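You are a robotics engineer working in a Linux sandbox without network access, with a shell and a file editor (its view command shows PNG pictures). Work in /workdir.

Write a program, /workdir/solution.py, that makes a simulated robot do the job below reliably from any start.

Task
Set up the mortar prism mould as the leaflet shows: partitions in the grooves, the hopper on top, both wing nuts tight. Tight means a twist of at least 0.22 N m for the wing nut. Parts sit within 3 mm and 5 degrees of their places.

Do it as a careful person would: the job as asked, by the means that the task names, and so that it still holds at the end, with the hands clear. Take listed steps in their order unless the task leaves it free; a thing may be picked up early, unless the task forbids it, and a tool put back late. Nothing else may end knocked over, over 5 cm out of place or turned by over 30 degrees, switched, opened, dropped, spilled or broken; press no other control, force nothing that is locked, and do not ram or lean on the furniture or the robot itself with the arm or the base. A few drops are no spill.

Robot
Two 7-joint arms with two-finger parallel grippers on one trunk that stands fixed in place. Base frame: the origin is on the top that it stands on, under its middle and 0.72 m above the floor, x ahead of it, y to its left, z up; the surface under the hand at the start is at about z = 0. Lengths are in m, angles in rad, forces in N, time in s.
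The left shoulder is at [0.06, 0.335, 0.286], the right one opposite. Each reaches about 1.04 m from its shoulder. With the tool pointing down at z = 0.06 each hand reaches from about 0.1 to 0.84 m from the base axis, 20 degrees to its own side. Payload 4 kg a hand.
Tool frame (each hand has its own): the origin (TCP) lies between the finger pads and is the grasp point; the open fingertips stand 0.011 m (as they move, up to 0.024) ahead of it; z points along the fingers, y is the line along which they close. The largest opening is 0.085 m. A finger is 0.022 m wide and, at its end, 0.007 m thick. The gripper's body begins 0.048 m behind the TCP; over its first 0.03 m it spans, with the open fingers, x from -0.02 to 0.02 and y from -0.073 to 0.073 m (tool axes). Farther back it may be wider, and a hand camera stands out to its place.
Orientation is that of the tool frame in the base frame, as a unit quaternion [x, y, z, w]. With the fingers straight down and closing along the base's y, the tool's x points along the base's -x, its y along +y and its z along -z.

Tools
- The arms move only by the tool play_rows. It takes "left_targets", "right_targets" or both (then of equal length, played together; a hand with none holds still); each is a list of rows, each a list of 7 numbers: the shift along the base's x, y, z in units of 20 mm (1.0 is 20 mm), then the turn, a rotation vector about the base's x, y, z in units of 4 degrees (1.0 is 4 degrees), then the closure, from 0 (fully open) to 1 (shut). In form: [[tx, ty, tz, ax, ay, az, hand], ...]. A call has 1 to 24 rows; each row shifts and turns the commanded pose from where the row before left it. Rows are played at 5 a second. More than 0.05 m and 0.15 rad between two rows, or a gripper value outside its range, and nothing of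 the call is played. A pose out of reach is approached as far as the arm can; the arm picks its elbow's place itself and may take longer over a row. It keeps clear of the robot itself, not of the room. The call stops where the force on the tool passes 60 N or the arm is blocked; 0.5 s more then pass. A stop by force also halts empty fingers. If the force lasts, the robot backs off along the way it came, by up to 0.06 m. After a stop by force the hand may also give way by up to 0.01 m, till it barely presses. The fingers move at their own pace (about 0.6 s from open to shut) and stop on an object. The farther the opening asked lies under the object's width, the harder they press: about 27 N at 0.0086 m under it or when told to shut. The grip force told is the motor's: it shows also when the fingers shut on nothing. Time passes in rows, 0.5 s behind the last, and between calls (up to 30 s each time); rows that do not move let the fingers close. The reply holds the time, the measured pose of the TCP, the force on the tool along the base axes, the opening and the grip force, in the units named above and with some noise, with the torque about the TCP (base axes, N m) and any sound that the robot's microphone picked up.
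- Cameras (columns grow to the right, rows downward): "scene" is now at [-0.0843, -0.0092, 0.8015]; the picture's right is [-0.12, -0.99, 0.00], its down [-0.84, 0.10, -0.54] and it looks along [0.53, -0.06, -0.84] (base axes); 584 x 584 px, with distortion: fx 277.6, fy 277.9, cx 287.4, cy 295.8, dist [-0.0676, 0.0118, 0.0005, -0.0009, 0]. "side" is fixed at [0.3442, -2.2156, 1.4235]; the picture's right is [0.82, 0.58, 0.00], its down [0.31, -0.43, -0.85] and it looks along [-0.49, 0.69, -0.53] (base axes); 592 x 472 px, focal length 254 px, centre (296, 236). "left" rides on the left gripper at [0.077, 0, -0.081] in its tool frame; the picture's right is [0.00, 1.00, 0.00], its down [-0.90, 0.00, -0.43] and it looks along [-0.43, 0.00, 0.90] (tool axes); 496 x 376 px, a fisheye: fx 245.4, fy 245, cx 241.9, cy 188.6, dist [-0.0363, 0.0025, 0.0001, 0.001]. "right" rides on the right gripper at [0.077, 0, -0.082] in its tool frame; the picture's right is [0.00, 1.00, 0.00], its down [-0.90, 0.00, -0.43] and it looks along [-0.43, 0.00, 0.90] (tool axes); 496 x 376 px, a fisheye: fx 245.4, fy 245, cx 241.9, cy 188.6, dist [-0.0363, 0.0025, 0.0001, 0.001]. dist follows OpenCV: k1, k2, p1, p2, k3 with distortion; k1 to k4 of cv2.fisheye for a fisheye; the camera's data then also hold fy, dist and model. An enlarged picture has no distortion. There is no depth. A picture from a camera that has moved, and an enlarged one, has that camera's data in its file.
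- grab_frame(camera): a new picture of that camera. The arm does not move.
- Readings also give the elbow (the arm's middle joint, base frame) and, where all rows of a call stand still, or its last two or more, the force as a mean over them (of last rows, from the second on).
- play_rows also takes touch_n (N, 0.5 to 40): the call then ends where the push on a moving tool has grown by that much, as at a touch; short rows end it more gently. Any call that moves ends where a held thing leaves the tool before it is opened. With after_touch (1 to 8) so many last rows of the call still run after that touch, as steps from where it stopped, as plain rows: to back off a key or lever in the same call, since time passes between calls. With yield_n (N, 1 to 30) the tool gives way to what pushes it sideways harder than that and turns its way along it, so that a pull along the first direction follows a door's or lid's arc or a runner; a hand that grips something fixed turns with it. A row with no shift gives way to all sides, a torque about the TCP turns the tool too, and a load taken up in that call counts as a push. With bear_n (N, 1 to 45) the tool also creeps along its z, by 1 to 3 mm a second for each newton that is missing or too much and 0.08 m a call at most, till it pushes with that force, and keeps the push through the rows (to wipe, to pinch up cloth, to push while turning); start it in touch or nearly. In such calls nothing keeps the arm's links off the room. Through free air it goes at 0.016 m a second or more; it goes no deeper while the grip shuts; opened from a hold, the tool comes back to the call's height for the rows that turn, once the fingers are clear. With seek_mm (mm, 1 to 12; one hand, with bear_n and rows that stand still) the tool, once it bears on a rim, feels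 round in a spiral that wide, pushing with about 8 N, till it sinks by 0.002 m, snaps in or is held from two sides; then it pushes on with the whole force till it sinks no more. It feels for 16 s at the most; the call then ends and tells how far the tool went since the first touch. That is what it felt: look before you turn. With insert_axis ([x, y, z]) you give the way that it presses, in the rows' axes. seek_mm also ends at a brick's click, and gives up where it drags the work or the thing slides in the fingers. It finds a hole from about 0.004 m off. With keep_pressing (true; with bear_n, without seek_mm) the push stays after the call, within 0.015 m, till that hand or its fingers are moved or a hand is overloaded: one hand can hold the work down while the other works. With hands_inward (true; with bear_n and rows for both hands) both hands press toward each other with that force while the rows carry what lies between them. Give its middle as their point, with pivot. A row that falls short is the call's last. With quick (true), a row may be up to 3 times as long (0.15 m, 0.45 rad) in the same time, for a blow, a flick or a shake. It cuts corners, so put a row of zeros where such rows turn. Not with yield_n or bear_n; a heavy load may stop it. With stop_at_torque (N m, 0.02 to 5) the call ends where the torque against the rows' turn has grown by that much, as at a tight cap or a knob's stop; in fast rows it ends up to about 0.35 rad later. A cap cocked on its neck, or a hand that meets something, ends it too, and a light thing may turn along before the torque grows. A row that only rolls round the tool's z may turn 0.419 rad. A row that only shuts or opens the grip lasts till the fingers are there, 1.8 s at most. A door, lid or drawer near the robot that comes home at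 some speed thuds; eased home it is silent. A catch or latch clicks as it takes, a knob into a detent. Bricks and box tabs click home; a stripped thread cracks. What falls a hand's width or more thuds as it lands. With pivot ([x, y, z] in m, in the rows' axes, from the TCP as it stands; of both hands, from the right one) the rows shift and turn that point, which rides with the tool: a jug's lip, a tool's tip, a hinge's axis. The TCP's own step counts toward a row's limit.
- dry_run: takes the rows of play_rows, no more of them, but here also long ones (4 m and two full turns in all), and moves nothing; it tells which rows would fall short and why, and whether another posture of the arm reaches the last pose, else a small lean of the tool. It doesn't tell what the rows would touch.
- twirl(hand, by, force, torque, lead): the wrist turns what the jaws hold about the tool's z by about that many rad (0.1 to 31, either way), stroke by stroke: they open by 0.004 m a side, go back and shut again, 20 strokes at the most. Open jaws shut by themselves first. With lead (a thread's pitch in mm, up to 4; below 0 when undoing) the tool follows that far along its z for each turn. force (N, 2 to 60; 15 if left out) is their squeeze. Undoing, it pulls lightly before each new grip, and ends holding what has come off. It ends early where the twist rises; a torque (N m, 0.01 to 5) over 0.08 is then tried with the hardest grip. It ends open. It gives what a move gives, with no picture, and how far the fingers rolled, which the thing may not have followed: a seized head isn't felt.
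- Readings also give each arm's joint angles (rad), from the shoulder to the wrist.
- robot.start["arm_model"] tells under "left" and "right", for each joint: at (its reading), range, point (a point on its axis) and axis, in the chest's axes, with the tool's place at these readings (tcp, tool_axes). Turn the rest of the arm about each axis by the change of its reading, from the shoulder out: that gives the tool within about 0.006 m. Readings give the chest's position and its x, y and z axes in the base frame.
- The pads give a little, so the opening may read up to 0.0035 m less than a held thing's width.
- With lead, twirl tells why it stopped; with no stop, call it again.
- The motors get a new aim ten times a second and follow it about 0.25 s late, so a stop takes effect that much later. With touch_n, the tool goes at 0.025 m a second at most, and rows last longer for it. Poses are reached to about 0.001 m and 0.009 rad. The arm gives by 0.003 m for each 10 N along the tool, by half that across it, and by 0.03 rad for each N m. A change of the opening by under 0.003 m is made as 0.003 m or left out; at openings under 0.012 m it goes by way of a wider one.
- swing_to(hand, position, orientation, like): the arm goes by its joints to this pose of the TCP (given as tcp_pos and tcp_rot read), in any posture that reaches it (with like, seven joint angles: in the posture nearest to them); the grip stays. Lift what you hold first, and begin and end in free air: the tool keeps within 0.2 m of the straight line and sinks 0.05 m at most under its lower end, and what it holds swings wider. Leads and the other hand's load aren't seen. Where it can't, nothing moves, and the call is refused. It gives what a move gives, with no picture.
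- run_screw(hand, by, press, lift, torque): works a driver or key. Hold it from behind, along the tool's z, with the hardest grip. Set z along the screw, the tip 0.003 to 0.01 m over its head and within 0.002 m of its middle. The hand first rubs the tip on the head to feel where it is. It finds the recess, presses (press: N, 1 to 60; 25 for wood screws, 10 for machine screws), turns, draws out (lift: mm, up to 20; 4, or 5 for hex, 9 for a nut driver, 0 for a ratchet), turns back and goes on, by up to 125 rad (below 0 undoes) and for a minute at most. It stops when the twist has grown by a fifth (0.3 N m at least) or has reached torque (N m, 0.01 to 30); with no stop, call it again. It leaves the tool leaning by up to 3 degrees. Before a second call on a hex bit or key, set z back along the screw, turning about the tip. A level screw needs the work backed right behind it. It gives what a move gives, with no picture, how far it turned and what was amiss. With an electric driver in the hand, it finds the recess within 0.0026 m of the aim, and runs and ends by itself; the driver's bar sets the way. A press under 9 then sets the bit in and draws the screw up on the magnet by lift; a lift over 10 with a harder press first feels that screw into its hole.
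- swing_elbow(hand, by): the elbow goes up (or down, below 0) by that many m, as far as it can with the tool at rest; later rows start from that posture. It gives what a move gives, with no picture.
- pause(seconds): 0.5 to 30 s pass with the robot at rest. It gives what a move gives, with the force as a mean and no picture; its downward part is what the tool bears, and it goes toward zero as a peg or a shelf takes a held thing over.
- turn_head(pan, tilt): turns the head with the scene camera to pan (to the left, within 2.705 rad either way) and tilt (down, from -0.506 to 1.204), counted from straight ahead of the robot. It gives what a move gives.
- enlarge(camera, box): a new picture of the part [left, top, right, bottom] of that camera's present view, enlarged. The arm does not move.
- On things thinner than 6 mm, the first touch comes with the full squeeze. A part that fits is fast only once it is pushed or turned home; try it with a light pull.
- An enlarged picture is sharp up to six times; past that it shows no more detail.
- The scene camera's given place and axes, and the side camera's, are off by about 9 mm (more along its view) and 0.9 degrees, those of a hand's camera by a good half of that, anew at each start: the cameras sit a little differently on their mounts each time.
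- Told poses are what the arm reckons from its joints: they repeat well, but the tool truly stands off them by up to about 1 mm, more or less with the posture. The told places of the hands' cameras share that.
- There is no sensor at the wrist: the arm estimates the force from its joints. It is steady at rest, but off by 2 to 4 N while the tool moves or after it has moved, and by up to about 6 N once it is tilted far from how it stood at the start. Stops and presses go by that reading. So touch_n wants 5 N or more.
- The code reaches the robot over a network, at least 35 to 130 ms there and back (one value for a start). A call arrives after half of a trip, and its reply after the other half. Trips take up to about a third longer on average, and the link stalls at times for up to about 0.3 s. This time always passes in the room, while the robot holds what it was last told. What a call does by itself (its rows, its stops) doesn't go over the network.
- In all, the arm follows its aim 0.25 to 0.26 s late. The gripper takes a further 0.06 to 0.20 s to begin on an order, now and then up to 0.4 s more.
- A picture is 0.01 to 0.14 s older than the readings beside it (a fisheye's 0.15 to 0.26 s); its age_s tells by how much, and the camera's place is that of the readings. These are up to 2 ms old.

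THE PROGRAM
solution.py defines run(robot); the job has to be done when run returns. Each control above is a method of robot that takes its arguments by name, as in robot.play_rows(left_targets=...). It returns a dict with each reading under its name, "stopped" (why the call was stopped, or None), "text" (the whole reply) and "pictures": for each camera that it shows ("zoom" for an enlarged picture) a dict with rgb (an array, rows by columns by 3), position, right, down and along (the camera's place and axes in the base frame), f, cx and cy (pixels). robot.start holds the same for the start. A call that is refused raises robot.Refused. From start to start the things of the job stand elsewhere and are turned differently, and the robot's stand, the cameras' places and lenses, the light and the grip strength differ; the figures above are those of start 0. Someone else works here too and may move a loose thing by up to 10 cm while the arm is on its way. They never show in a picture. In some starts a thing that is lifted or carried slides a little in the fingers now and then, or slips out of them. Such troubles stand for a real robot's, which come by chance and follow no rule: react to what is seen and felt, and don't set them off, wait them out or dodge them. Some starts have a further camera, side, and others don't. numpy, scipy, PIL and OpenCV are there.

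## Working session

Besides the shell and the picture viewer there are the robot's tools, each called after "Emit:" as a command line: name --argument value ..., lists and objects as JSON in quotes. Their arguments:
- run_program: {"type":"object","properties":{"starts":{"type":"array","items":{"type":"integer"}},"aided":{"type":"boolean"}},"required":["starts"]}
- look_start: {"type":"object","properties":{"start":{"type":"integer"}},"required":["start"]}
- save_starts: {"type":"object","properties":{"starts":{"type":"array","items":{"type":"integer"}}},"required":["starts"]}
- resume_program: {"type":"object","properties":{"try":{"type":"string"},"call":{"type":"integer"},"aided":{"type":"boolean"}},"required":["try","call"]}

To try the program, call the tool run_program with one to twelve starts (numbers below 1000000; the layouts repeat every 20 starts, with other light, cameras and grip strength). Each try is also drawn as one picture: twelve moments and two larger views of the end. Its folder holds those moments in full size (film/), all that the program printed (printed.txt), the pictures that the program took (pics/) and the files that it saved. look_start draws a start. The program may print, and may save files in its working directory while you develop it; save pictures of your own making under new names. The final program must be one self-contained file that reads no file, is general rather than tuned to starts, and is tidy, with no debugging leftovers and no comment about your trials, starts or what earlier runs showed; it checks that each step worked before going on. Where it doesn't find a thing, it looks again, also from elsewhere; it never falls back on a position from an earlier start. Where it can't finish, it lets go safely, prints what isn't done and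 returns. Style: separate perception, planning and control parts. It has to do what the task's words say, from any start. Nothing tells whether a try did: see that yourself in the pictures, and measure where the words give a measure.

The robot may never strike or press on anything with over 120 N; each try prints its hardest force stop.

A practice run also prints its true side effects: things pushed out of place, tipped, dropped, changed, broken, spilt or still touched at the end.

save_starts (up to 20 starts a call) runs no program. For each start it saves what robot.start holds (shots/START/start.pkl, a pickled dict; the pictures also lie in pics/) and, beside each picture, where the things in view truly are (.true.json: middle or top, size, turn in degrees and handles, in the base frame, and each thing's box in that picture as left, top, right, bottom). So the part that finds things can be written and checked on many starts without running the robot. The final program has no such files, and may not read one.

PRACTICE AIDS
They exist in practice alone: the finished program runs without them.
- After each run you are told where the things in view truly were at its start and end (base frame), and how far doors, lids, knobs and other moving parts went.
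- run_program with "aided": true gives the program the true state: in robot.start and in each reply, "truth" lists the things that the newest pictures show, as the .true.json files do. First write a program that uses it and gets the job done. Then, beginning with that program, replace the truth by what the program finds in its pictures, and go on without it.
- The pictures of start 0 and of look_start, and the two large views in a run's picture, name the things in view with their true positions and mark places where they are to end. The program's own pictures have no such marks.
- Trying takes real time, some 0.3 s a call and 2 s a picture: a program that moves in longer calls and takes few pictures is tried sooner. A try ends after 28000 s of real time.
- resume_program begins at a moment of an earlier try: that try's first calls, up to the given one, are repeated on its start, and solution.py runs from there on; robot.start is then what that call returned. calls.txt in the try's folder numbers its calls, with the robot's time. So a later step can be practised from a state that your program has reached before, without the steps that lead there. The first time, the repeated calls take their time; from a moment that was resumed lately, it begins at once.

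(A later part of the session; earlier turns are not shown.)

```bash
cd /workdir/dev; cat src/h_parts.py src/i_askew.py
```

```text
def colour_share(views, colour, points):
    """For a two-dimensional array of points, the share of the views that show a colour there."""
    votes = np.zeros((*points.shape[:2], 2))
    for view in views:
        layers = np.dstack([getattr(view.colours, colour) & view.clear, view.clear]).astype(np.float32)
        steepness = (view.eye[2] - points[..., 2]) / np.linalg.norm(points - view.eye, axis=2)
        votes += steepness[..., None] ** 4 * sample(layers, view.project(points))
    return (votes[..., 0] / (votes[..., 1] + 0.02)).astype(np.float32)


class ColourSlice:
    """A slice through the room at some height over the ground, with each cell's share of a colour.

    The views agree only where a surface of that colour truly lies at that height.
    """

    STEP = 0.002

    def __init__(self, views, colour, height, base, solids):
        xs, ys = np.arange(-0.05, 0.8, self.STEP), np.arange(-0.8, 0.8, self.STEP)
        self.cells = np.stack(np.broadcast_arrays(xs[:, None], ys[None], height), axis=2)
        self.cells[..., 2] += ground_at(base, self.cells)
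        self.share, self.base, self.solids = colour_share(views, colour, self.cells), base, solids

    def vacant(self, point):
        return within_reach(point) and self.solids.gaps(point[None] - 0.006 * Z).min() > 3 * MM

    def bars(self, length, width, least=0.35):
        """Level frames of the bars of about that size, with x along them, the clearest first."""
        size = int(np.hypot(*self.share.shape))
        middle = np.array(self.share.shape[::-1]) / 2
        along, across = round(length / self.STEP) | 1, round(width / self.STEP) | 1
        flank, end = across // 2 + 4, along // 2 + 6
        peaks = []
        for angle in np.arange(0, 180, 3.0):
            M = cv2.getRotationMatrix2D(tuple(middle), angle, 1.0)
            M[:, 2] += size / 2 - middle
            turned = cv2.warpAffine(self.share, M, (size, size))
            strip, cap = cv2.blur(turned, (3, along)), cv2.blur(turned, (across, 5))
            score = (cv2.blur(turned, (across, along))
                     - 0.5 * (np.roll(strip, flank, axis=1) + np.roll(strip, -flank, axis=1))
                     - 0.1 * (np.roll(cap, end, axis=0) + np.roll(cap, -end, axis=0)))
            back = cv2.invertAffineTransform(M)
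            for row, column in np.argwhere((score > least) & (score >= cv2.dilate(score, disc(3)))):
                y, x = back @ (column, row, 1) * self.STEP + self.cells[0, 0, [1, 0]]
                peaks.append((score[row, column], x, y, np.arctan2(back[0, 1], back[1, 1])))
        frames, taken = [], Solids()
        spine = np.linspace(-0.45, 0.45, 31)[:, None] * length * X
        for _, x, y, yaw in sorted(peaks, reverse=True):
            frame = flat_pose(x, y, self.cells[0, 0, 2] + ground_at(self.base, (x, y, 0)), yaw)
            if self.vacant(frame[:3, 3]) and taken.gaps(apply(frame, spine)).min(initial=1) > 4 * MM:
                frames.append(frame)
                taken += box(-length / 2, length / 2, -width / 2, width / 2, -1, 1).at(frame)
        return frames


def nearest_views(views, place, count=4):
    """The views that show a place from nearest."""
    showing = [view for view in views if view.sees(place[None])[0]]
    return sorted(showing, key=lambda view: np.linalg.norm(view.eye - place))[:count]


def top_match(views, plate):
    """How well a plate's top face fills a patch of steel, with none round it: 1 at best."""
    hx, hy, hz = np.abs(plate.rest.shape.points).max(axis=0)
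    xs, ys = np.linspace(4 * MM - hx, hx - 4 * MM, 40), np.linspace(2.5 * MM - hy, hy - 2.5 * MM, 20)
    lines = [lattice(xs, [b * (hy + out)], [hz]) for out in (-2 * MM, 2.5 * MM) for b in (-1, 1)]
    lines += [lattice([-hx - out, hx + out], ys, [hz]) for out in (-3 * MM, 4 * MM)]
    shares = colour_share(views, "steel", apply(plate.frame, lines))
    return float(shares.mean(axis=1) @ (0.25, 0.25, -0.25, -0.25, 0.5, -0.5))


def plate_guesses(frame, lying, ground):
    """Every way in which a plate could make a bar at that frame."""
    return [Thing(kind, rest, flat_pose(*frame[:2, 3], ground + rest.height, yaw_of(frame) + yaw), 0, ground)
            for kind in (PARTITION, END_PLATE) for rest in kind.rests if rest.name == lying
            for yaw in np.arange(0, rest.period - 1, np.pi)]


def find_level_plates(views, base, fixed):
    groups, plates = [], []
    for lying, height, width in (("upright", PLATE_HEIGHT + 2.5 * MM, 0.009), ("flat", 0.012, 0.037)):
        bars = ColourSlice(views, "steel", height, base, fixed).bars(0.166, width)
        groups += [plate_guesses(frame, lying, ground_at(base, frame[:3, 3])) for frame in bars]
    for rivals in groups:
        others = fixed + union(other[0].solids for other in groups if other is not rivals)
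        near = nearest_views(views, rivals[0].place)
        fits = [rival.fitted(near, 0.006, others) for rival in rivals]
        for fit in fits:
            fit.score = (fit.score + top_match(near, fit)) / 2
        plates.append(max(fits, key=lambda fit: fit.score))
    return plates


def best_fit(views, rivals, reach, others):
    """Fit the likelier of the silhouette matches to the edges, and keep the best by both measures."""
    rivals = sorted(rivals, key=lambda rival: -rival.score)
    rivals = [rival for rival in rivals[:5] if rival.score > rivals[0].score - 0.12]
    fits = [rival.fitted(views, reach, others) for rival in rivals]
    for fit, rival in zip(fits, rivals):
        fit.score = (2 * fit.score + rival.score) / 3
    return max(fits, key=lambda fit: fit.score, default=None)


def find_coloured(views, kind, base, others, ground=None):
    """The hoppers, sleeves or nuts that at least two views agree on; on the bench or base plate, or at a given height."""
    sightings = [poses for view in views for poses in find_by_colour(view, kind, ground, base) if poses[0].score > 0.5]
    sightings = [poses for poses in sightings if others.gaps(poses[0].place[None] + 0.01 * Z).min() > 3 * MM]
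    sightings.sort(key=lambda poses: -poses[0].score)
    size, found = np.abs(kind.shape.points[:, :2]).max(), []
    while sightings and len(found) < kind.count + 3:
        first = sightings[0][0]
        agreeing = [poses for poses in sightings if distance(poses[0].frame, first.frame) < 0.4 * size + 0.007]
        sightings = [poses for poses in sightings if distance(poses[0].frame, first.frame) > size + 0.007]
        if len(agreeing) > 1:
            rivals = [thing for poses in agreeing[:2] for thing in poses[:3]]
            found.append(best_fit(nearest_views(views, first.place), rivals, 0.003 + 0.03 * size, others))
    return found


def apart(things):
    """The things without those that are poorer sightings of another."""
    return [thing for thing in things
            if not any(other.score > thing.score and distance(other.frame, thing.frame) < 0.018 for other in things)]


def find_parts(views, base, fixed, wanted, mishaps):
    """The loose parts. Of look-alikes, those near the base plate are taken to be its own."""

    def likeliest(found):
        def merit(thing):
            return thing.score - max(distance(thing.frame, base.frame) - 0.5, 0)

        found = sorted((thing for thing in found if merit(thing) > 0.48), key=merit, reverse=True)
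        return [thing for kind in PARTS for thing in [t for t in found if t.kind is kind][:wanted[kind] + 1]]

    plates = wanted[END_PLATE] + wanted[PARTITION]
    things = likeliest(find_plates(views, base, fixed, plates, mishaps)) if plates else []
    for kind in (HOPPER, SLEEVE, NUT):
        others = fixed + union(thing.solids for thing in things)
        found = find_coloured(views, kind, base, others) if wanted[kind] else []
        if kind is HOPPER and wanted[kind] and mishaps and all(thing.score < SURE for thing in found):
            found += filter(None, [find_fallen_hopper(views, others)])
        if kind in SMALL_PARTS and mishaps and sum(thing.score > SURE for thing in found) < wanted[kind]:
            found = apart(found + [thing for ground in LEDGES for thing in find_coloured(views, kind, base, others, ground)
                                   if on_ledge(views, thing, base, others)])
        things += likeliest(found)[:wanted[kind]]
    return things


def recognise_plate(view, thing, others):
    """A plate as a close view shows it. It may be of the other kind, lean, or have been pushed along."""
    def best_of(rivals):
        fits = [rival.fitted([view], 0.01, others).fitted([view], 0.003, others) for rival in rivals]
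        return max(fits, key=lambda fit: fit.score + 0.03 * (fit.kind is thing.kind) - 0.08 * (fit.rest.name == "askew"))

    def in_any_way(plate):
        turns = (PARTITION, np.eye(4)), (END_PLATE, np.eye(4)), (END_PLATE, HALF_TURN)
        found = best_of([plate] + plate_guesses(plate.frame, plate.rest.name, plate.ground))
        if found.score < CERTAIN or found.rest.name == "askew":
            found = best_of([found] + [askew(kind, found.pose @ S @ turn(X, lean * DEG)) for kind, S in turns for lean in (0, -15, 15)])
        return found

    found = in_any_way(thing)
    if found.score < CERTAIN:
        pushed = best_of(Thing(thing.kind, thing.rest, thing.frame @ shift(along * MM), 0, thing.ground) for along in range(-60, 61, 12))
        found = max(found, in_any_way(pushed), key=lambda fit: fit.score - distance(fit.frame, thing.frame))
    return found


def recognise(view, thing, others):
    """A thing as a close view shows it, or None if it is not about where it was."""
    kind, frame = thing.kind, thing.frame
    if kind in THICKNESS:
        found = recognise_plate(view, thing, others)
    elif kind is HOPPER:
        found = thing.fitted([view], 0.01, others).fitted([view], 0.003, others)
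    else:
        near = [poses for poses in find_by_colour(view, kind, thing.ground) if distance(poses[0].frame, frame) < 0.03]
        rivals = min(near, key=lambda poses: distance(poses[0].frame, frame), default=[])
        fits = filter(None, [best_fit([view], rivals, 0.002, others), thing.fitted([view], 0.004, others)])
        found = max((fit.fitted([view], 0.001, others) for fit in fits), key=lambda fit: fit.score)
    return found if found.score > 0.5 else None


def fit_held(views, kind, guess, tool, others, jolted=False):
    """The fit of a part in the jaws, where it may have slid down or swung between the pads.

    A partition is seen edge on, which tells little of its swing; unless jolted, it is taken to be as it was grasped.
    """
    across = tool[:3, 1]
    level = unit(np.cross(across, Z))
    pads = pose(guess[:3, 3], np.c_[level, across, np.cross(level, across)])
    in_pads = inverse(pads) @ guess
    shape = Group([(kind.shape, in_pads)])
    swings = jolted or kind is not PARTITION
    sideways = 3 * MM if jolted or kind in (END_PLATE, HOPPER) else MM
    sigma = [sideways, MM, 4 * MM, 0.012, 0.1 if swings else 0.002, 0.05 if kind is NUT else 0.012]
    starts = [lifted(pads, -sunk * MM) for sunk in (0, 4, 8, 12)]
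    if kind is NUT and tilt_of(guess) < 0.2:
        starts += [start @ turn(Z, yaw * DEG) for start in starts for yaw in (-22, 22)]
        sigma[5] = 0.3
    fits = [fit_shape(views, shape, start, sigma, 0.002, others, prior=pads) for start in starts]
    if jolted or swings and max(fit.support for fit in fits) < 0.75:
        starts = [lifted(pads, -sunk * MM) @ turn(Y, angle * DEG) for angle in (-5, 5, -10, 10, -15, 15) for sunk in (-4, 0, 5)]
        fits += [fit_shape(views, shape, start, sigma, 0.003, others, prior=pads) for start in starts]
    best = max(fits, key=lambda fit: fit.support * min(fit.count / (0.7 * fits[0].count + 1), 1) - 4 * distance(fit.pose, pads))
    best = fit_shape(views, shape, best.pose, sigma, 0.0015, others, prior=pads)
    best.pose = best.pose @ in_pads
    return best


def fit_offered(view, kind, guess, others):
    """The fit of a plate that the other hand holds out by its edges; it may have slid or rolled there."""
    sigma = [5 * MM, 4 * MM, 3 * MM, 0.15, 0.03, 0.06]
    starts = [lifted(guess, -sunk * MM) @ turn(X, roll * DEG) for sunk in (0, 5) for roll in (0, -15, 15, -30, 30)]
    fits = [fit_shape([view], kind.shape, start, sigma, 0.004, others, prior=guess) for start in starts]
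    return max(fits, key=lambda fit: fit.support - 0.2 * angle_between(fit.pose, guess))


def fit_mould(views, scene, guess, kind):
    """The frame of the base plate, by what shows of that which guides a kind of part: the grooves, or the pins and studs."""
    sigma = [MM, MM, 0.5 * MM, 0.002, 0.002, 0.005]
    shape = scene.mould() if kind is PARTITION else BASE.shape
    screens = union(thing.solids for thing in scene.assembled()[1:] if kind is not PARTITION)
    fit = fit_shape(views, shape, guess, sigma, 0.002, screens.at(guess @ inverse(scene.base.frame)))
    return fit.pose if fit.support > 0.4 else guess


def misfit(kind, part, seat):
    """How far a part is from its seat: in place, and in turn. A nut may be anywhere along its thread."""
    if kind is NUT:
        seat = lifted(seat, np.clip(part[2, 3] - seat[2, 3], -NUT_TRAVEL, 0))
    if kind in SMALL_PARTS:
        return distance(part, seat), min(tilt_of(part), np.pi - tilt_of(part))
    return distance(part, seat), min(angle_between(part @ S, seat) for S in symmetries(kind, flips=True))


def find_seated(views, scene, frame, slot, guesses):
    """The part that sits right in a slot, or None; and its pose for these views' arm, whose `frame` of the base plate is given."""
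    kind = slot.kind
    frame = fit_mould([view.hiding(kind.shape.solids.at(guesses[0])) for view in views], scene, frame, kind)
    back, others = scene.base.frame @ inverse(frame), scene.mould().solids.at(frame)
    sigma = [1.5 * MM, 1.5 * MM, MM, 0.01, 0.01, 0.2 if kind is NUT else 0.01]
    fit = max((fit_shape(views, kind.shape, guess, sigma, 0.003, others) for guess in guesses), key=lambda fit: fit.support)
    thing = standing(kind, back @ fit.pose)
    off, turned = misfit(kind, thing.pose, scene.seat(slot))
    say('  seated?', kind.name, round(fit.support, 2), fit.count)
    return thing if fit.support > 0.65 and off < 3.5 * MM and turned < 3 * DEG else None, fit.pose


# ======================================================================
# Perception: parts that have fallen and lie askew
# ======================================================================

SURE, CERTAIN, FALL_REACH = 0.7, 0.83, 0.22


class ColourField:
    """For one view, how far points show outside the patches of a colour (below 0: inside)."""

    def __init__(self, view, colour):
        mask = getattr(view.colours, colour)
        outside, inside = (ndimage.distance_transform_edt(~(m & view.clear)) for m in (mask, ~mask))
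        self.view, self.layers = view, np.dstack([outside - inside, view.clear]).astype(np.float32)

    def at(self, poses, points):
        """For each pose and each point that it carries: that distance in m, and whether the point shows."""
        placed = points @ poses[:, :3, :3].transpose(0, 2, 1) + poses[:, None, :3, 3]
        pixels, shows = np.moveaxis(sample(self.layers, self.view.project(placed)), 2, 0)
        return pixels * np.linalg.norm(poses[:, None, :3, 3] - self.view.eye, axis=2) / self.view.f[0], shows


def plate_match(fields, kind, poses, blur):
    """How well a plate at each pose explains the patches of steel: 1 at best.

    Only the faces that mirror the ceiling look like steel; the others take the colour of what they stand on.
    """
    half, normals = np.abs(kind.shape.points).max(axis=0), np.array([Y, Z, -Y, -Z])
    corners = normals + np.roll(normals, -1, axis=0)
    points = half * np.concatenate([corners[:, None] + np.linspace(-0.9, 0.9, 6)[:, None] * X,
                                    normals[:, None] + np.array([-1, 1, -0.8, -0.3, 0.3, 0.8])[:, None] * X], axis=1)
    faces = normals @ poses[:, :3, :3].transpose(0, 2, 1)
    gain, total = 0, 0
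    for field in fields:
        sight = unit(field.view.eye - poses[:, None, :3, 3])
        facing = (faces * sight).sum(axis=2)
        bright = (facing > 0.1) & (2 * facing * faces[..., 2] - sight[..., 2] > 0.1)
        off, shows = (a.reshape(len(poses), 4, -1) for a in field.at(poses, points.reshape(-1, 3)))
        weights = np.repeat(np.dstack([bright ^ np.roll(bright, -1, axis=1), 3 * bright, bright]), (6, 2, 4), axis=2) * shows
        off[..., 8:] = np.maximum(off[..., 8:], 0)
        gain += (weights * (np.exp(-0.5 * (off / blur) ** 2) - 0.5 * (off > 2 * blur))).sum(axis=(1, 2))
        total += weights.sum(axis=(1, 2))
    return gain / np.maximum(total, 8 * len(fields))


def hopper_match(fields, kind, poses, blur):
    """The share of a hopper at each pose that shows within the patches of its colour."""
    votes = [field.at(poses, kind.spheres.centres[::6]) for field in fields]
    gain = sum(shows * np.exp(-0.5 * (np.maximum(off, 0) / blur) ** 2) for off, shows in votes)
    return gain.mean(axis=1) / np.maximum(sum(shows for _, shows in votes).mean(axis=1), 0.4 * len(fields))


def climb(match, start, spread):
    """The pose near `start` that matches best, and its match. `spread` is for the shifts in the base's axes and the turns in its own."""
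    random, middle, spread = np.random.default_rng(0), np.zeros(6), np.diag(spread)
    for blur in np.geomspace(6 * MM, 1.5 * MM, 8):
        steps = middle + random.standard_normal((160, 6)) @ spread
        poses = np.tile(start, (len(steps), 1, 1))
        poses[:, :3, 3] += steps[:, :3]
        poses[:, :3, :3] = start[:3, :3] @ Rotation.from_rotvec(steps[:, 3:]).as_matrix()
        scores = match(poses, blur)
        best = steps[np.argsort(-scores)[:20]]
        middle = best.mean(axis=0)
        spread = np.linalg.cholesky(np.cov(best.T) + 0.15 * spread.T @ spread).T
    return scores.max(), poses[scores.argmax()]


def askew(kind, part, score=0.0):
    """The thing for a part at any pose."""
    frame = flat_pose(*part[:3, 3], yaw_of(part))
    rest = Rest("askew", kind.shape, inverse(frame) @ part, part[2, 3], 2 * np.pi, (4 * MM, 0.12, 0.04))
    return Thing(kind, rest, frame, score)


def fit_askew(views, kind, starts, spread, others):
    """The part that shows near one of the starts, in whatever way it lies."""
    fields = [ColourField(view, kind.colour or "steel") for view in views]

    def match(poses, blur):
        placed = kind.spheres.centres[::9] @ poses[:, :3, :3].transpose(0, 2, 1) + poses[:, None, :3, 3]
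        sunk = np.minimum(near.gaps(placed.reshape(-1, 3)).min(axis=0).reshape(len(poses), -1), 0).mean(axis=1)
        return (hopper_match if kind is HOPPER else plate_match)(fields, kind, poses, blur) + sunk / (2 * MM)

    near = BENCH + others.only(others.gaps(starts[0][None, :3, 3])[:, 0] < 0.15)
    peaks = sorted((climb(match, start, spread) for start in starts), key=lambda peak: -peak[0])
    fits = [askew(kind, part @ S).fitted(views, 0.005, others) for score, part in peaks[:4] if score > peaks[0][0] - 0.15
            for S in (np.eye(4), turn(Z, np.pi))[:1 + (kind is END_PLATE)]]
    fits = [askew(kind, fit.pose, (fit.score + match(fit.pose[None], 2 * MM)[0]) / 2) for fit in fits]
    return max(fits, key=lambda fit: fit.score)


def unexplained(views, points, solids):
    """The share of the lines of sight through the points that meet none of the solids on their way to the bench."""
    eyes = [view.eye for view in views]
    return np.mean([~solids.hide(eye + (points - eye) * eye[2] / (eye[2] - points[:, 2:]), eye) for eye in eyes])


def find_fallen_plates(views, base, fixed, sure, mishaps):
    """Plates in any attitude, other than the sure ones, near the places of the mishaps."""
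    found, spine = [], np.linspace(-0.07, 0.07, 8)[:, None] * X
    for height in (0.012, 0.03, 0.05, 0.08):
        others = fixed + union(plate.solids for plate in sure + [plate for plate in found if plate.score > SURE])
        pale = above_base(others, base).grown(5 * MM)
        for frame in ColourSlice(views, "steel", height, base, others).bars(0.166, 0.028, 0.3):
            near = nearest_views(views, frame[:3, 3], 6)
            if (np.linalg.norm((mishaps - frame[:3, 3])[:, :2], axis=1).min() < FALL_REACH
                    and unexplained(near, apply(frame, spine), pale) > 0.2):
                starts = [lifted(frame, -0.006) @ turn(X, roll) for roll in np.arange(8) * np.pi / 8]
                found += [fit_askew(near, kind, starts, [0.012, 0.012, 0.012, 0.15, 0.12, 0.1], others) for kind in THICKNESS]
    return found


def overlap(thing, solids):
    """The share of a thing that lies within the solids."""
    return (solids.gaps(apply(thing.pose, thing.kind.spheres.centres)).min(axis=0) < 0).mean()


def above_base(solids, base):
    return solids.only(solids.gaps(base.place[None] + BASE_TOP / 2 * Z)[:, 0] > 0)


def find_plates(views, base, fixed, count, mishaps):
    """The plates that stand or lie level and, where there are too few of them after a mishap, those that lie askew."""
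    level = find_level_plates(views, base, fixed)
    sure = [plate for plate in level if plate.score > SURE]
    fallen = find_fallen_plates(views, base, fixed, sure, np.array(mishaps)) if mishaps and len(sure) < count else []
    plates = []
    for plate in sorted(level + fallen, key=lambda plate: -plate.score - 0.05 * (plate in level)):
        others = above_base(fixed, base) + union(other.solids for other in plates)
        middles = apply(plate.pose, plate.kind.spheres.centres)
        if overlap(plate, others) < 0.2 and (plate in level or borne(plate, others) and unexplained(
                nearest_views(views, plate.place, 6), middles, others.grown(3 * MM)) > 0.15):
            plates.append(plate)
    return [askew(plate.kind, plate.pose, plate.score) if propped(plate) else plate for plate in plates]


def propped(plate):
    """Whether a plate that was fitted as lying flat rests on something other than the ground."""
    return plate.rest.name == "flat" and (plate.place[2] > plate.ground + plate.rest.height + 3 * MM or tilt_of(plate.frame) > 0.08)


def find_fallen_hopper(views, others):
    """The hopper in any attitude and at any height, or None."""
    sightings = [(poses[0], view.eye) for view in views for poses in find_by_colour(view, HOPPER)]
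    sightings = sorted(sightings, key=lambda sighting: -sighting[0].score)[:3]
    starts = [moved(thing.frame, (eye - thing.place) * height / eye[2]) for thing, eye in sightings for height in (0.01, 0.05, 0.09)]
    if starts:
        return fit_askew(nearest_views(views, starts[0][:3, 3], 6), HOPPER, starts, [0.02, 0.02, 0.02, 0.25, 0.2, 0.15], others)
    return None


def on_ledge(views, thing, base, solids):
    """Whether something bears a small part at the height of its underside: one of the solids, or low clutter on the bench."""
    foot = np.array([*thing.place[:2], thing.ground])
    if thing.ground > BASE_TOP:
        return solids.gaps(foot[None]).min() < 5 * MM
    ring = [turn(Z, angle)[:3, 0] * 0.03 + foot for angle in np.arange(24) * np.pi / 12]
    return not ground_at(base, foot) and colour_share(views, "bench", np.array([ring])).mean() < 0.3


def borne(thing, others):
    """Whether something can bear the thing: the bench, low clutter or one of the other solids."""
    return thing.points[:, 2].min() < 0.02 or others.gaps(thing.points).min() < 4 * MM
```

```bash
cd /workdir/dev; cat src/r_scene.py; cat src/g_find.py
```

```text
# ======================================================================
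# Planning: the scene, the leaflet's steps, and ways to hold each part
# ======================================================================

BENCH = box(-1, 2, -2, 2, -1, 0)
HALF_TURN = turn(Z, np.pi)
TIPPING_TILT = 33 * DEG


class Slot:
    """A part's place in the base plate's frame. From `depth` above it the part can touch the mould."""

    def __init__(self, kind, seat, depth):
        self.kind, self.seat, self.depth = kind, seat, depth
        self.thing, self.tight = None, False

    @property
    def done(self):
        return bool(self.thing) and (self.tight or self.kind is not NUT)

    @property
    def gap(self):
        """How far a nut on its stud is above its sleeve."""
        return self.thing.pose[2, 3] - SLEEVE_TOP


def leaflet_steps():
    plates, rim = BASE_TOP + PLATE_HEIGHT / 2, BASE_TOP + PLATE_HEIGHT
    ears = rim + EAR_THICKNESS
    return [[Slot(END_PLATE, turn(Z, yaw) @ shift(0, -PIN_Y, plates), PIN_TOP - BASE_TOP) for yaw in (0, np.pi)],
            [Slot(PARTITION, flat_pose(x, 0, plates, np.pi / 2), PLATE_HEIGHT) for x in GROOVES],
            [Slot(HOPPER, flat_pose(0, 0, rim, np.pi / 2), STUD_TOP - rim)],
            [Slot(SLEEVE, shift(0, y, ears + SLEEVE_HEIGHT / 2), STUD_TOP - ears) for y in (-STUD_Y, STUD_Y)],
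            [Slot(NUT, shift(0, y, STUD_TOP - 4 * MM), 4 * MM) for y in (-STUD_Y, STUD_Y)]]


class Scene:
    """What is known of the room, the base plate, the loose parts and those set in their slots."""

    def __init__(self):
        self.room, self.base, self.things = Solids(), None, []
        self.steps, self.failures, self.mishaps = leaflet_steps(), [], []
        self.spots, self.elbow_room = np.empty((0, 3)), np.empty(0)

    @property
    def slots(self):
        return [slot for step in self.steps for slot in step]

    def vacant(self, kind):
        return [slot for slot in self.slots if slot.kind is kind and not slot.thing]

    def open_slots(self):
        """The unfinished slots of the leaflet's first unfinished step."""
        return next(filter(None, ([slot for slot in step if not slot.done] for step in self.steps)), [])

    def assembled(self):
        return [self.base] + [slot.thing for slot in self.slots if slot.thing]

    def wanted(self):
        return {kind: len(self.vacant(kind)) for kind in PARTS}

    def fixed(self):
        return self.room + union(thing.solids for thing in self.assembled())

    def obstacles(self, without=None):
        return self.fixed() + union(thing.solids for thing in self.things if thing is not without)

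    def mould(self):
        """All that is assembled, as one shape in the base plate's frame."""
        back = inverse(self.base.frame)
        return Group([(thing.kind.shape, back @ thing.pose) for thing in self.assembled()])

    def seat(self, slot):
        """Where the slot's part has to go. Partitions follow the end plates, which have play on their pins."""
        seat = self.base.frame @ slot.seat
        if slot.kind is PARTITION:
            ends = []
            for plate in (other.thing for other in self.steps[0]):
                grooves = apply(plate.pose, [(x, 0, 0) for x in GROOVES])
                ends.append(grooves[np.linalg.norm(grooves - seat[:3, 3], axis=1).argmin()])
            way = ends[1] - ends[0]
            seat = flat_pose(*np.mean(ends, axis=0)[:2], seat[2, 3], np.arctan2(way[1], way[0]))
        return seat

    def way_round(self, start, end):
        """Places to pass between two others, so that a small part is not carried over the mould's open cells."""
        cells = box(-0.1, 0.1, -0.105, 0.105, -1, 1).at(self.base.frame)
        corners = apply(self.base.frame, lattice([-0.125, 0.125], [-0.135, 0.135], [0]))
        ways = [np.array([start, *via, end]) * (1, 1, 0) for count in range(3) for via in itertools.permutations(corners, count)]
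        ways = [way for way in ways if not any(cells.hide(b[None], a)[0] for a, b in zip(way, way[1:]))]
        return min(ways, key=lambda way: np.linalg.norm(np.diff(way, axis=0), axis=1).sum(), default=[])[1:-1]

    def bare_round(self, points):
        """How far the bare bench top reaches round the points, at the least."""
        nearest = np.linalg.norm(self.spots[:, None, :2] - points[::1 + len(points) // 40, :2], axis=2).argmin(axis=0)
        return self.elbow_room[nearest].min()

    def bareness(self, place):
        """How far the bare bench top reaches round the spots near a place, on average."""
        return self.elbow_room[np.linalg.norm(self.spots[:, :2] - place[:2], axis=1) < 0.06].mean()

    def replace(self, thing, other=None):
        self.things = [t for t in self.things if t is not thing] + [other] * bool(other)

    def supposing(self, thing, other):
        """This scene with one loose thing put in another's stead."""
        scene = copy.copy(self)
        scene.replace(thing, other)
        return scene

    def when_due(self, kind):
        """This scene as it will be when the turn of that kind of part has come."""
        scene = copy.copy(self)
        scene.steps = [[copy.copy(slot) for slot in step] for step in self.steps]
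        for slot in itertools.takewhile(lambda slot: slot.kind is not kind, scene.slots):
            slot.thing = slot.thing or standing(slot.kind, scene.seat(slot))
            scene.things = [thing for thing in scene.things if thing.kind is not slot.kind]
        return scene


def standing(kind, part):
    """The thing for an upright part at that pose."""
    rest = kind.rests[0]
    frame = part @ inverse(rest.lay)
    return Thing(kind, rest, frame, 1.0, frame[2, 3] - rest.height)


def symmetries(kind, flips=False):
    """The turns that leave a part looking the same; with `flips`, also those that stand it on its head."""
    count = {END_PLATE: 1, SLEEVE: 12}.get(kind, 2)
    turns = [turn(Z, 2 * np.pi * i / count) for i in range(count)]
    return turns + [S @ turn(Y, np.pi) for S in turns if flips and kind not in (HOPPER, NUT)]


class Grip:
    """A way to hold a part. `contact` is the middle of the pads' touch, with the tool's axes, in the part's frame.

    The pads cover the length `bite` of the part, and `width` of it lies between them. Where the hand cannot
    set the part down upright, `tipped` stands it on its rim, so near upright that it rights itself when let go.
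    """

    def __init__(self, contact, bite, width, cost=0.0, rolls=(0,)):
        self.contact, self.bite, self.width, self.cost, self.rolls = contact, bite, width, cost, rolls
        self.tool, self.tipped = self.rolled(0), None

    @property
    def across(self):
        """Whether the jaws close along the part's z, as on the edges of a plate."""
        return bool(abs(self.contact[2, 1]) > 0.7)

    def rolled(self, roll):
        """The tool's pose; with a roll about the part's x, the closing jaws tip the part to suit them."""
        centre = pose(self.contact[:3, 3])
        tip = shift(0, 0, self.bite / 2 - tip_ahead(self.width))
        return centre @ turn(X, roll) @ inverse(centre) @ self.contact @ tip


def from_above(x, top, bite, width, pitch, cost, rolls=(0,)):
    contact = shift(x, 0, top - bite / 2 * np.cos(pitch)) @ DOWN @ turn(Y, pitch)
    return Grip(contact, bite, width, cost + abs(pitch) / (30 * DEG), rolls)


def grips_for(kind):
    """The grips in which a part can be set into the mould."""
    pitches = np.array([0, -12, 12, -25, 25, -35, 35]) * DEG
    if kind is HOPPER:
        return [from_above(0, HOPPER_HEIGHT, 0.018, 0.056, pitch, 0) for pitch in pitches[:5]]
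    if kind is SLEEVE:
        return [from_above(0, SLEEVE_HEIGHT / 2, bite, 2 * SLEEVE_RADIUS, pitch, 200 * (0.016 - bite))
                for bite in (0.016, 0.010) for pitch in (*pitches, -50 * DEG, 50 * DEG)]
    if kind is NUT:
        return [from_above(0, HUB_HEIGHT, 0.010, 2 * HUB_RADIUS, 0, 0)]
    rolls = np.array([0, -10, 10, -18, 18, -26, 26, -34, 34, -42, 42]) * DEG
    grips = [from_above(x, PLATE_HEIGHT / 2, bite, THICKNESS[kind], pitch, 120 * (abs(x) + 0.02 - bite), rolls)
             for x in ((0, -0.012, 0.012) if kind is PARTITION else (0,))
             for bite in (0.020, 0.014) for pitch in pitches]
    turned = [Grip(HALF_TURN @ grip.contact, grip.bite, grip.width, grip.cost, rolls) for grip in grips]
    return grips + turned * (kind is END_PLATE)


def edge_grips(kind):
    """Grips for a plate that lies on a face: across its whole width, with the tool rolled against it if need be."""
    half_thick, half_wide, grips = THICKNESS[kind] / 2, PLATE_HEIGHT / 2, []
    for x, pitch, roll, bite, face in itertools.product(
            (0.016, -0.016, 0, 0.03, -0.03), np.array([0, -12, 12]) * DEG, np.array([0, -6, 6, -15, 15, -28, 28]) * DEG,
            (2 * half_thick - 1.5 * MM, 6 * MM, 4 * MM), (np.eye(4), HALF_TURN)[:1 + (kind is END_PLATE)]):
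        sine, cosine = abs(np.sin(roll)), np.cos(roll)
        contact = (face @ turn(X, -np.pi / 2) @ shift(x) @ DOWN @ turn(X, roll) @ turn(Y, pitch)
                   @ shift(0, 0, half_wide * sine - half_thick * cosine + bite / 2))
        cost = 60 * abs(abs(x) - 0.016) + 4 * abs(pitch) + 6 * abs(roll) + 500 * (2 * half_thick - bite)
        grips.append(Grip(contact, bite, 2 * (half_wide * cosine + half_thick * sine), cost))
    return grips


def end_grips(kind):
    """Deep grips near the ends of a standing plate, where a pull has leverage."""
    return [from_above(x, PLATE_HEIGHT / 2, 0.024, THICKNESS[kind], pitch * DEG, 60 * (0.072 - abs(x)))
            for x in (0.072, -0.072, 0.055, -0.055, 0.04, -0.04) for pitch in (0, -12, 12, -25, 25, -35, 35)]


def taking_grips(kind):
    """Grips on the faces of a plate that the other hand holds out, off its middle to make room for both."""
    return [from_above(x, PLATE_HEIGHT / 2, 0.018, THICKNESS[kind], pitch * DEG, 120 * abs(x))
            for x in np.arange(-0.04, 0.041, 0.0025) for pitch in (0, -12, 12)]


def tipping_grips(kind):
    """Grips for a small part on its side: on the rims of its end faces or, for a sleeve, across its barrel."""
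    length, radius, middle = (HUB_HEIGHT, HUB_RADIUS, HUB_HEIGHT / 2) if kind is NUT else (SLEEVE_HEIGHT, SLEEVE_RADIUS, 0)
    axis, grips = shift(0, 0, middle) @ turn(X, np.pi / 2), []
    bite, rolls = 4 * MM, np.array([0, -8, 8, -16, 16])[:3 if kind is NUT else 5] * DEG
    for pitch in (0, -10, 10, -25, 25):
        contact = axis @ turn(Y, pitch * DEG) @ shift(0, 0, bite / 2 - radius)
        grips += [Grip(contact @ side, bite, length, abs(pitch) / 20 + (kind is SLEEVE), rolls) for side in (np.eye(4), HALF_TURN)]
    for lean in (12, 0, 22) * (kind is SLEEVE):
        contact = shift(0, 0, 0.003) @ turn(Y, (90 - lean) * DEG) @ DOWN @ shift(0, 0, -0.001)
        grips += [Grip(contact @ side, 0.010, 2 * radius, abs(lean - 12) / 30, rolls) for side in (np.eye(4), HALF_TURN)]
    for grip in grips:
        out = -grip.tool[:3, 2]
        level = unit(out * (1, 1, 0))
        rim = pose((middle - length / 2) * Z - radius * level)
        grip.tipped = rim @ turn(np.cross(level, Z), TIPPING_TILT - np.arcsin(out[2])) @ inverse(rim)
    return grips


class Pinch(Grip):
    """A grip in which a small part is only fetched out of a tight place, and laid down as it lay."""


@functools.cache
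def pinches(kind):
    """Pinches from all sides: on a sleeve's barrel or end faces; on a nut's hub, both its wing tips or one wing."""
    if kind is SLEEVE:
        sites = [(shift(0, 0, z), 2 * SLEEVE_RADIUS, 0) for z in (0, 0.008)] + [(shift(0.007) @ ON_SIDE, SLEEVE_HEIGHT, 0)]
    else:
        sites = [(shift(0, 0, HUB_HEIGHT / 2) @ turn(Z, yaw), 2 * HUB_RADIUS, 0) for yaw in (0, -0.5, 0.5)]
        sites += [(shift(0, 0, 0.019) @ turn(Z, np.pi / 2), NUT_SPAN, 0.5), (shift(0.0172, 0, 0.0175), WING_THICKNESS, 0.5),
                  (shift(0, 0.006, HUB_HEIGHT / 2) @ ON_SIDE, HUB_HEIGHT, 0)]
    grips = [Pinch(site @ turn(Y, angle * DEG) @ side @ shift(aside), bite, width, cost + 100 * (abs(aside) + 0.01 - bite))
             for (site, width, cost), angle, side, aside, bite in itertools.product(
                 sites, range(0, 360, 15), (np.eye(4), HALF_TURN), (0, -0.007, 0.007), (0.01, 0.005))]
    return [grip for grip in grips if body_gap(kind.shape.solids, gripper_spheres(grip.width + 3 * MM), [grip.tool])[0] > -0.2 * MM]


# ======================================================================
# Perception: finding the parts and the room
# ======================================================================


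class Thing:
    """A part as it was seen. `frame` is the level frame of its rest, `ground` the height that it lies on."""

    def __init__(self, kind, rest, frame, score=0.0, ground=0.0):
        self.kind, self.rest, self.frame, self.score, self.ground = kind, rest, frame, score, ground

    @property
    def pose(self):
        return self.frame @ self.rest.lay

    @property
    def place(self):
        return self.frame[:3, 3]

    @property
    def solids(self):
        return self.rest.shape.solids.at(self.frame)

    @property
    def points(self):
        return apply(self.frame, self.rest.shape.points)

    def fitted(self, views, reach, others=None, mount=None):
        """The thing with its pose fitted to the views; its score is the share of edges seen."""
        rest, size = self.rest, np.abs(self.rest.shape.points).max()
        prior = flat_pose(*self.place[:2], self.ground + rest.height, yaw_of(self.frame))
        sigma = [2 * reach, 2 * reach, *rest.play, 2 * reach / size if rest.period else 1e-4]
        fit = fit_shape(views, rest.shape, self.frame, sigma, reach, others, mount, prior)
        sunk = self.ground - apply(fit.pose, rest.shape.points)[:, 2].min()
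        if sunk > MM:
            sigma[2] = 0.2 * MM
            fit = fit_shape(views, rest.shape, lifted(fit.pose, sunk), sigma, min(reach, 0.004), others)
        return Thing(self.kind, rest, fit.pose, fit.support * min(fit.count / 30, 1), self.ground)


def match_blob(view, kind, blob, ground=0.0):
    """The poses of a part whose silhouettes suit a mask, the best first; the score is the overlap."""
    rows, columns = np.nonzero(blob)
    centre = np.array([columns.mean(), rows.mean()])
    zoom = 30 / (np.hypot(columns - centre[0], rows - centre[1]).max() + 1)
    size, middle = (96, 96), np.array([48.0, 48.0])
    smooth = cv2.GaussianBlur(blob.astype(np.float32), (0, 0), 0.4 / min(zoom, 1))
    seen = cv2.warpAffine(smooth, np.c_[zoom * np.eye(2), middle - zoom * centre], size) > 0.5

    def trial(rest, corners, spot, yaw):
        pieces = (view.project(apply(flat_pose(*spot, yaw), corners)) - centre) * zoom + middle
        moments = cv2.moments(silhouette(pieces, size))
        off = middle - np.array([moments["m10"], moments["m01"]]) / max(moments["m00"], 1)
        drawn = silhouette(pieces + off, size) > 0
        return (drawn & seen).sum() / max((drawn | seen).sum(), 1), yaw, off

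    matches = []
    for rest in kind.rests:
        corners = rest.shape.solids.corners()
        height = ground + rest.height
        spot = view.locate(centre, height + corners[..., 2].mean())
        spot[2] = height
        coarse = [trial(rest, corners, spot, yaw) for yaw in np.arange(0, rest.period + 1e-6, 15 * DEG)[:24]]
        coarse.sort(key=lambda t: -t[0])
        rivals = [t for t in coarse if abs(wrap(t[1] - coarse[0][1], rest.period or 1)) > 0.6]
        for _, rough, off in coarse[:1] + rivals[:1]:
            near = view.locate(view.project(spot) + off / zoom, height)
            steps = np.linspace(-8, 8, 7) * DEG if rest.period else [0]
            overlap, yaw, off = max((trial(rest, corners, near, rough + s) for s in steps), key=lambda t: t[0])
            near = view.locate(view.project(near) + off / zoom, height)
            matches.append(Thing(kind, rest, flat_pose(*near, yaw), overlap, ground))
    return sorted(matches, key=lambda thing: -thing.score)


def ground_at(base, points):
    """The height of what lies under the points: the base plate or the bench."""
    return BASE_TOP * (np.abs(apply(inverse(base.frame), points)[..., :2]) < BASE_HALF).all(axis=-1)


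def find_by_colour(view, kind, ground=0.0, base=None):
    """For each patch of the part's colour and about its size, the poses that suit it."""
    rest = kind.rests[0]
    mask = (getattr(view.colours, kind.colour) & view.clear).astype(np.uint8)
    pixel = view.eye[2] / view.f[0]
    grain = disc(int(np.clip(2 * MM / pixel, 1, 8)))
    mask = cv2.morphologyEx(mask, cv2.MORPH_CLOSE, grain)
    if kind is not HOPPER:
        mask = ndimage.binary_fill_holes(mask).astype(np.uint8)
    if kind is SLEEVE:
        mask = cv2.morphologyEx(mask, cv2.MORPH_OPEN, grain, iterations=2)
    count, labels, stats, centres = cv2.connectedComponentsWithStats(mask)
    found = []
    for i in np.flatnonzero(stats[1:, cv2.CC_STAT_AREA] >= 12) + 1:
        spot = view.locate(centres[i], rest.height + (ground or 0))
        pixels = view.project(apply(pose(spot), rest.shape.solids.corners()))
        expected = cv2.contourArea(cv2.convexHull(np.clip(pixels, -4000, 4000).reshape(-1, 2).astype(np.float32)))
        if 0.2 < stats[i, cv2.CC_STAT_AREA] / max(expected, 1) < 1.8 and within_reach(spot):
            found.append(match_blob(view, kind, labels == i, ground_at(base, spot) if ground is None else ground))
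    return found


def within_reach(point):
    return point[0] > 0.03 and np.hypot(point[0] - 0.06, abs(point[1]) - 0.335) < 0.75


class BenchMap:
    """The bench from above: where any view shows its bare top, and where something pale stands."""

    STEP = 0.003

    def __init__(self, views):
        xs, ys = np.arange(-0.05, 1.0, self.STEP), np.arange(-0.9, 0.9, self.STEP)
        self.cells = np.stack(np.broadcast_arrays(xs[:, None], ys[None], 0.0), axis=2)
        bench, pale, seen = np.zeros((3, len(xs), len(ys)))
        for view in views:
            layers = np.dstack([view.colours.bench, view.colours.pale, view.clear]) & view.clear[..., None]
            pixels = view.project(self.cells)
            steep = np.linalg.norm(self.cells - view.eye, axis=2) < 2.5 * view.eye[2]
            votes = (sample(layers.astype(np.float32), pixels) > 0.6) & steep[..., None]
            bench, pale, seen = bench + votes[..., 0], pale + votes[..., 1], seen + votes[..., 2]
        self.seen = seen > 0
        self.bare = self.patches((bench > 0) & (bench >= pale), 2, 0.01)
        self.plain = bench > 0.7 * seen
        self.pale, self.paleness = (pale > 0) & ~self.bare, pale / np.maximum(seen, 1)

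    def patches(self, mask, radius, area):
        """The mask without its thin parts and its patches under that area."""
        mask = cv2.morphologyEx(mask.astype(np.uint8), cv2.MORPH_OPEN, disc(radius))
        count, labels, stats, _ = cv2.connectedComponentsWithStats(mask)
        return (stats[:, cv2.CC_STAT_AREA] * self.STEP ** 2 > area)[labels] & (mask > 0)

    def boundary(self, region, beyond, bearings):
        """The straight line along which `region` best gives way to `beyond`, facing one of the bearings.

        Returns a level frame on that line, with x across it, and the ends of the stretch along its y.
        """
        rim = region & ~ndimage.binary_erosion(region, border_value=1)
        rim = self.cells[rim & (cv2.dilate(beyond.astype(np.uint8), disc(3)) > 0)][:, :2]
        bulk = self.cells[::4, ::4][region[::4, ::4]][:, :2]
        ticks, best = np.arange(-1.5, 1.5, self.STEP), (0, 0, 0)
        for bearing in bearings:
            normal = np.array([np.cos(bearing), np.sin(bearing)])
            on_line = ndimage.gaussian_filter1d(np.histogram(rim @ normal, ticks)[0].astype(float), 1.5)
            past = len(bulk) - np.roll(np.cumsum(np.histogram(bulk @ normal, ticks)[0]), -4)
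            score = on_line - 0.05 * past
            best = max(best, (score.max(), bearing, ticks[score.argmax()] + self.STEP))
        frame = turn(Z, best[1]) @ shift(best[2])
        along = rim[np.abs(rim @ frame[:2, 0] - best[2]) < 0.012] @ frame[:2, 1]
        return (frame, along.min(), along.max()) if best[0] > 4 else (frame, 0.0, 0.0)

    def pale_share(self, frame, near, far, start, end):
        """How pale the views show a rectangle of that frame."""
        x, y, _ = np.moveaxis(apply(inverse(frame), self.cells), 2, 0)
        strip = self.seen & (x > near) & (x < far) & (y > start) & (y < end)
        return self.paleness[strip].mean() if strip.sum() > 500 else 0.0

    def walls(self):
        """Walls stand where the bare top ends along a straight line, with something pale beyond."""
        walls = Solids()
        for side, paleness in ((-90, 0.8), (0, 0.6), (90, 0.8)):
            frame, start, end = self.boundary(self.bare, self.seen & ~self.bare, np.arange(side - 15, side + 15, 0.25) * DEG)
            if end - start > 0.2 and self.pale_share(frame, 0.03, 0.15, start, end) > paleness:
                walls += box(0, 1, -2, 2, -0.1, 2).at(frame)
        return walls

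    def leaflets(self, walls):
        """Leaflets are large pale patches within the walls. They lean back from their feet."""
        inside = np.ones(self.pale.shape, bool)
        for frame, half in zip(walls.poses, walls.halves):
            inside &= apply(inverse(frame), self.cells)[..., 0] < -half[0] - 0.02
        labels, count = ndimage.label(self.patches(self.pale & inside, 1, 0.012))
        leaflets = Solids()
        for sheet in (labels == i + 1 for i in range(count)):
            frame, start, end = self.boundary(sheet, self.bare, np.arange(150, 210, 0.5) * DEG)
            if frame[0, 3] > 0.2 and end - start > 0.08 and self.pale_share(frame, -0.22, -0.005, start, end) > 0.6:
                sides = start - 0.005, end + 0.005
                leaflets += (box(-0.03, 0, *sides, 0, 0.3).at(frame @ turn(Y, -LEAFLET_LEAN))
                             + box(-0.2, -0.1, *sides, 0, 0.28).at(frame))
        return leaflets

    def room(self):
        walls = self.walls()
        return walls + self.leaflets(walls)

    def elbow_room(self, known):
        """For a coarse grid of places, how far the bare top reaches round each, but for the known solids."""
        away = known.gaps(self.cells.reshape(-1, 3)).min(axis=0, initial=1).reshape(self.plain.shape)
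        free = self.patches(self.plain | (away < 0.012) | self.bare & (away < 0.04), 1, 0.01)
        room = ndimage.distance_transform_edt(free, self.STEP)
        return self.cells[::7, ::7].reshape(-1, 3), room[::7, ::7].ravel()
```

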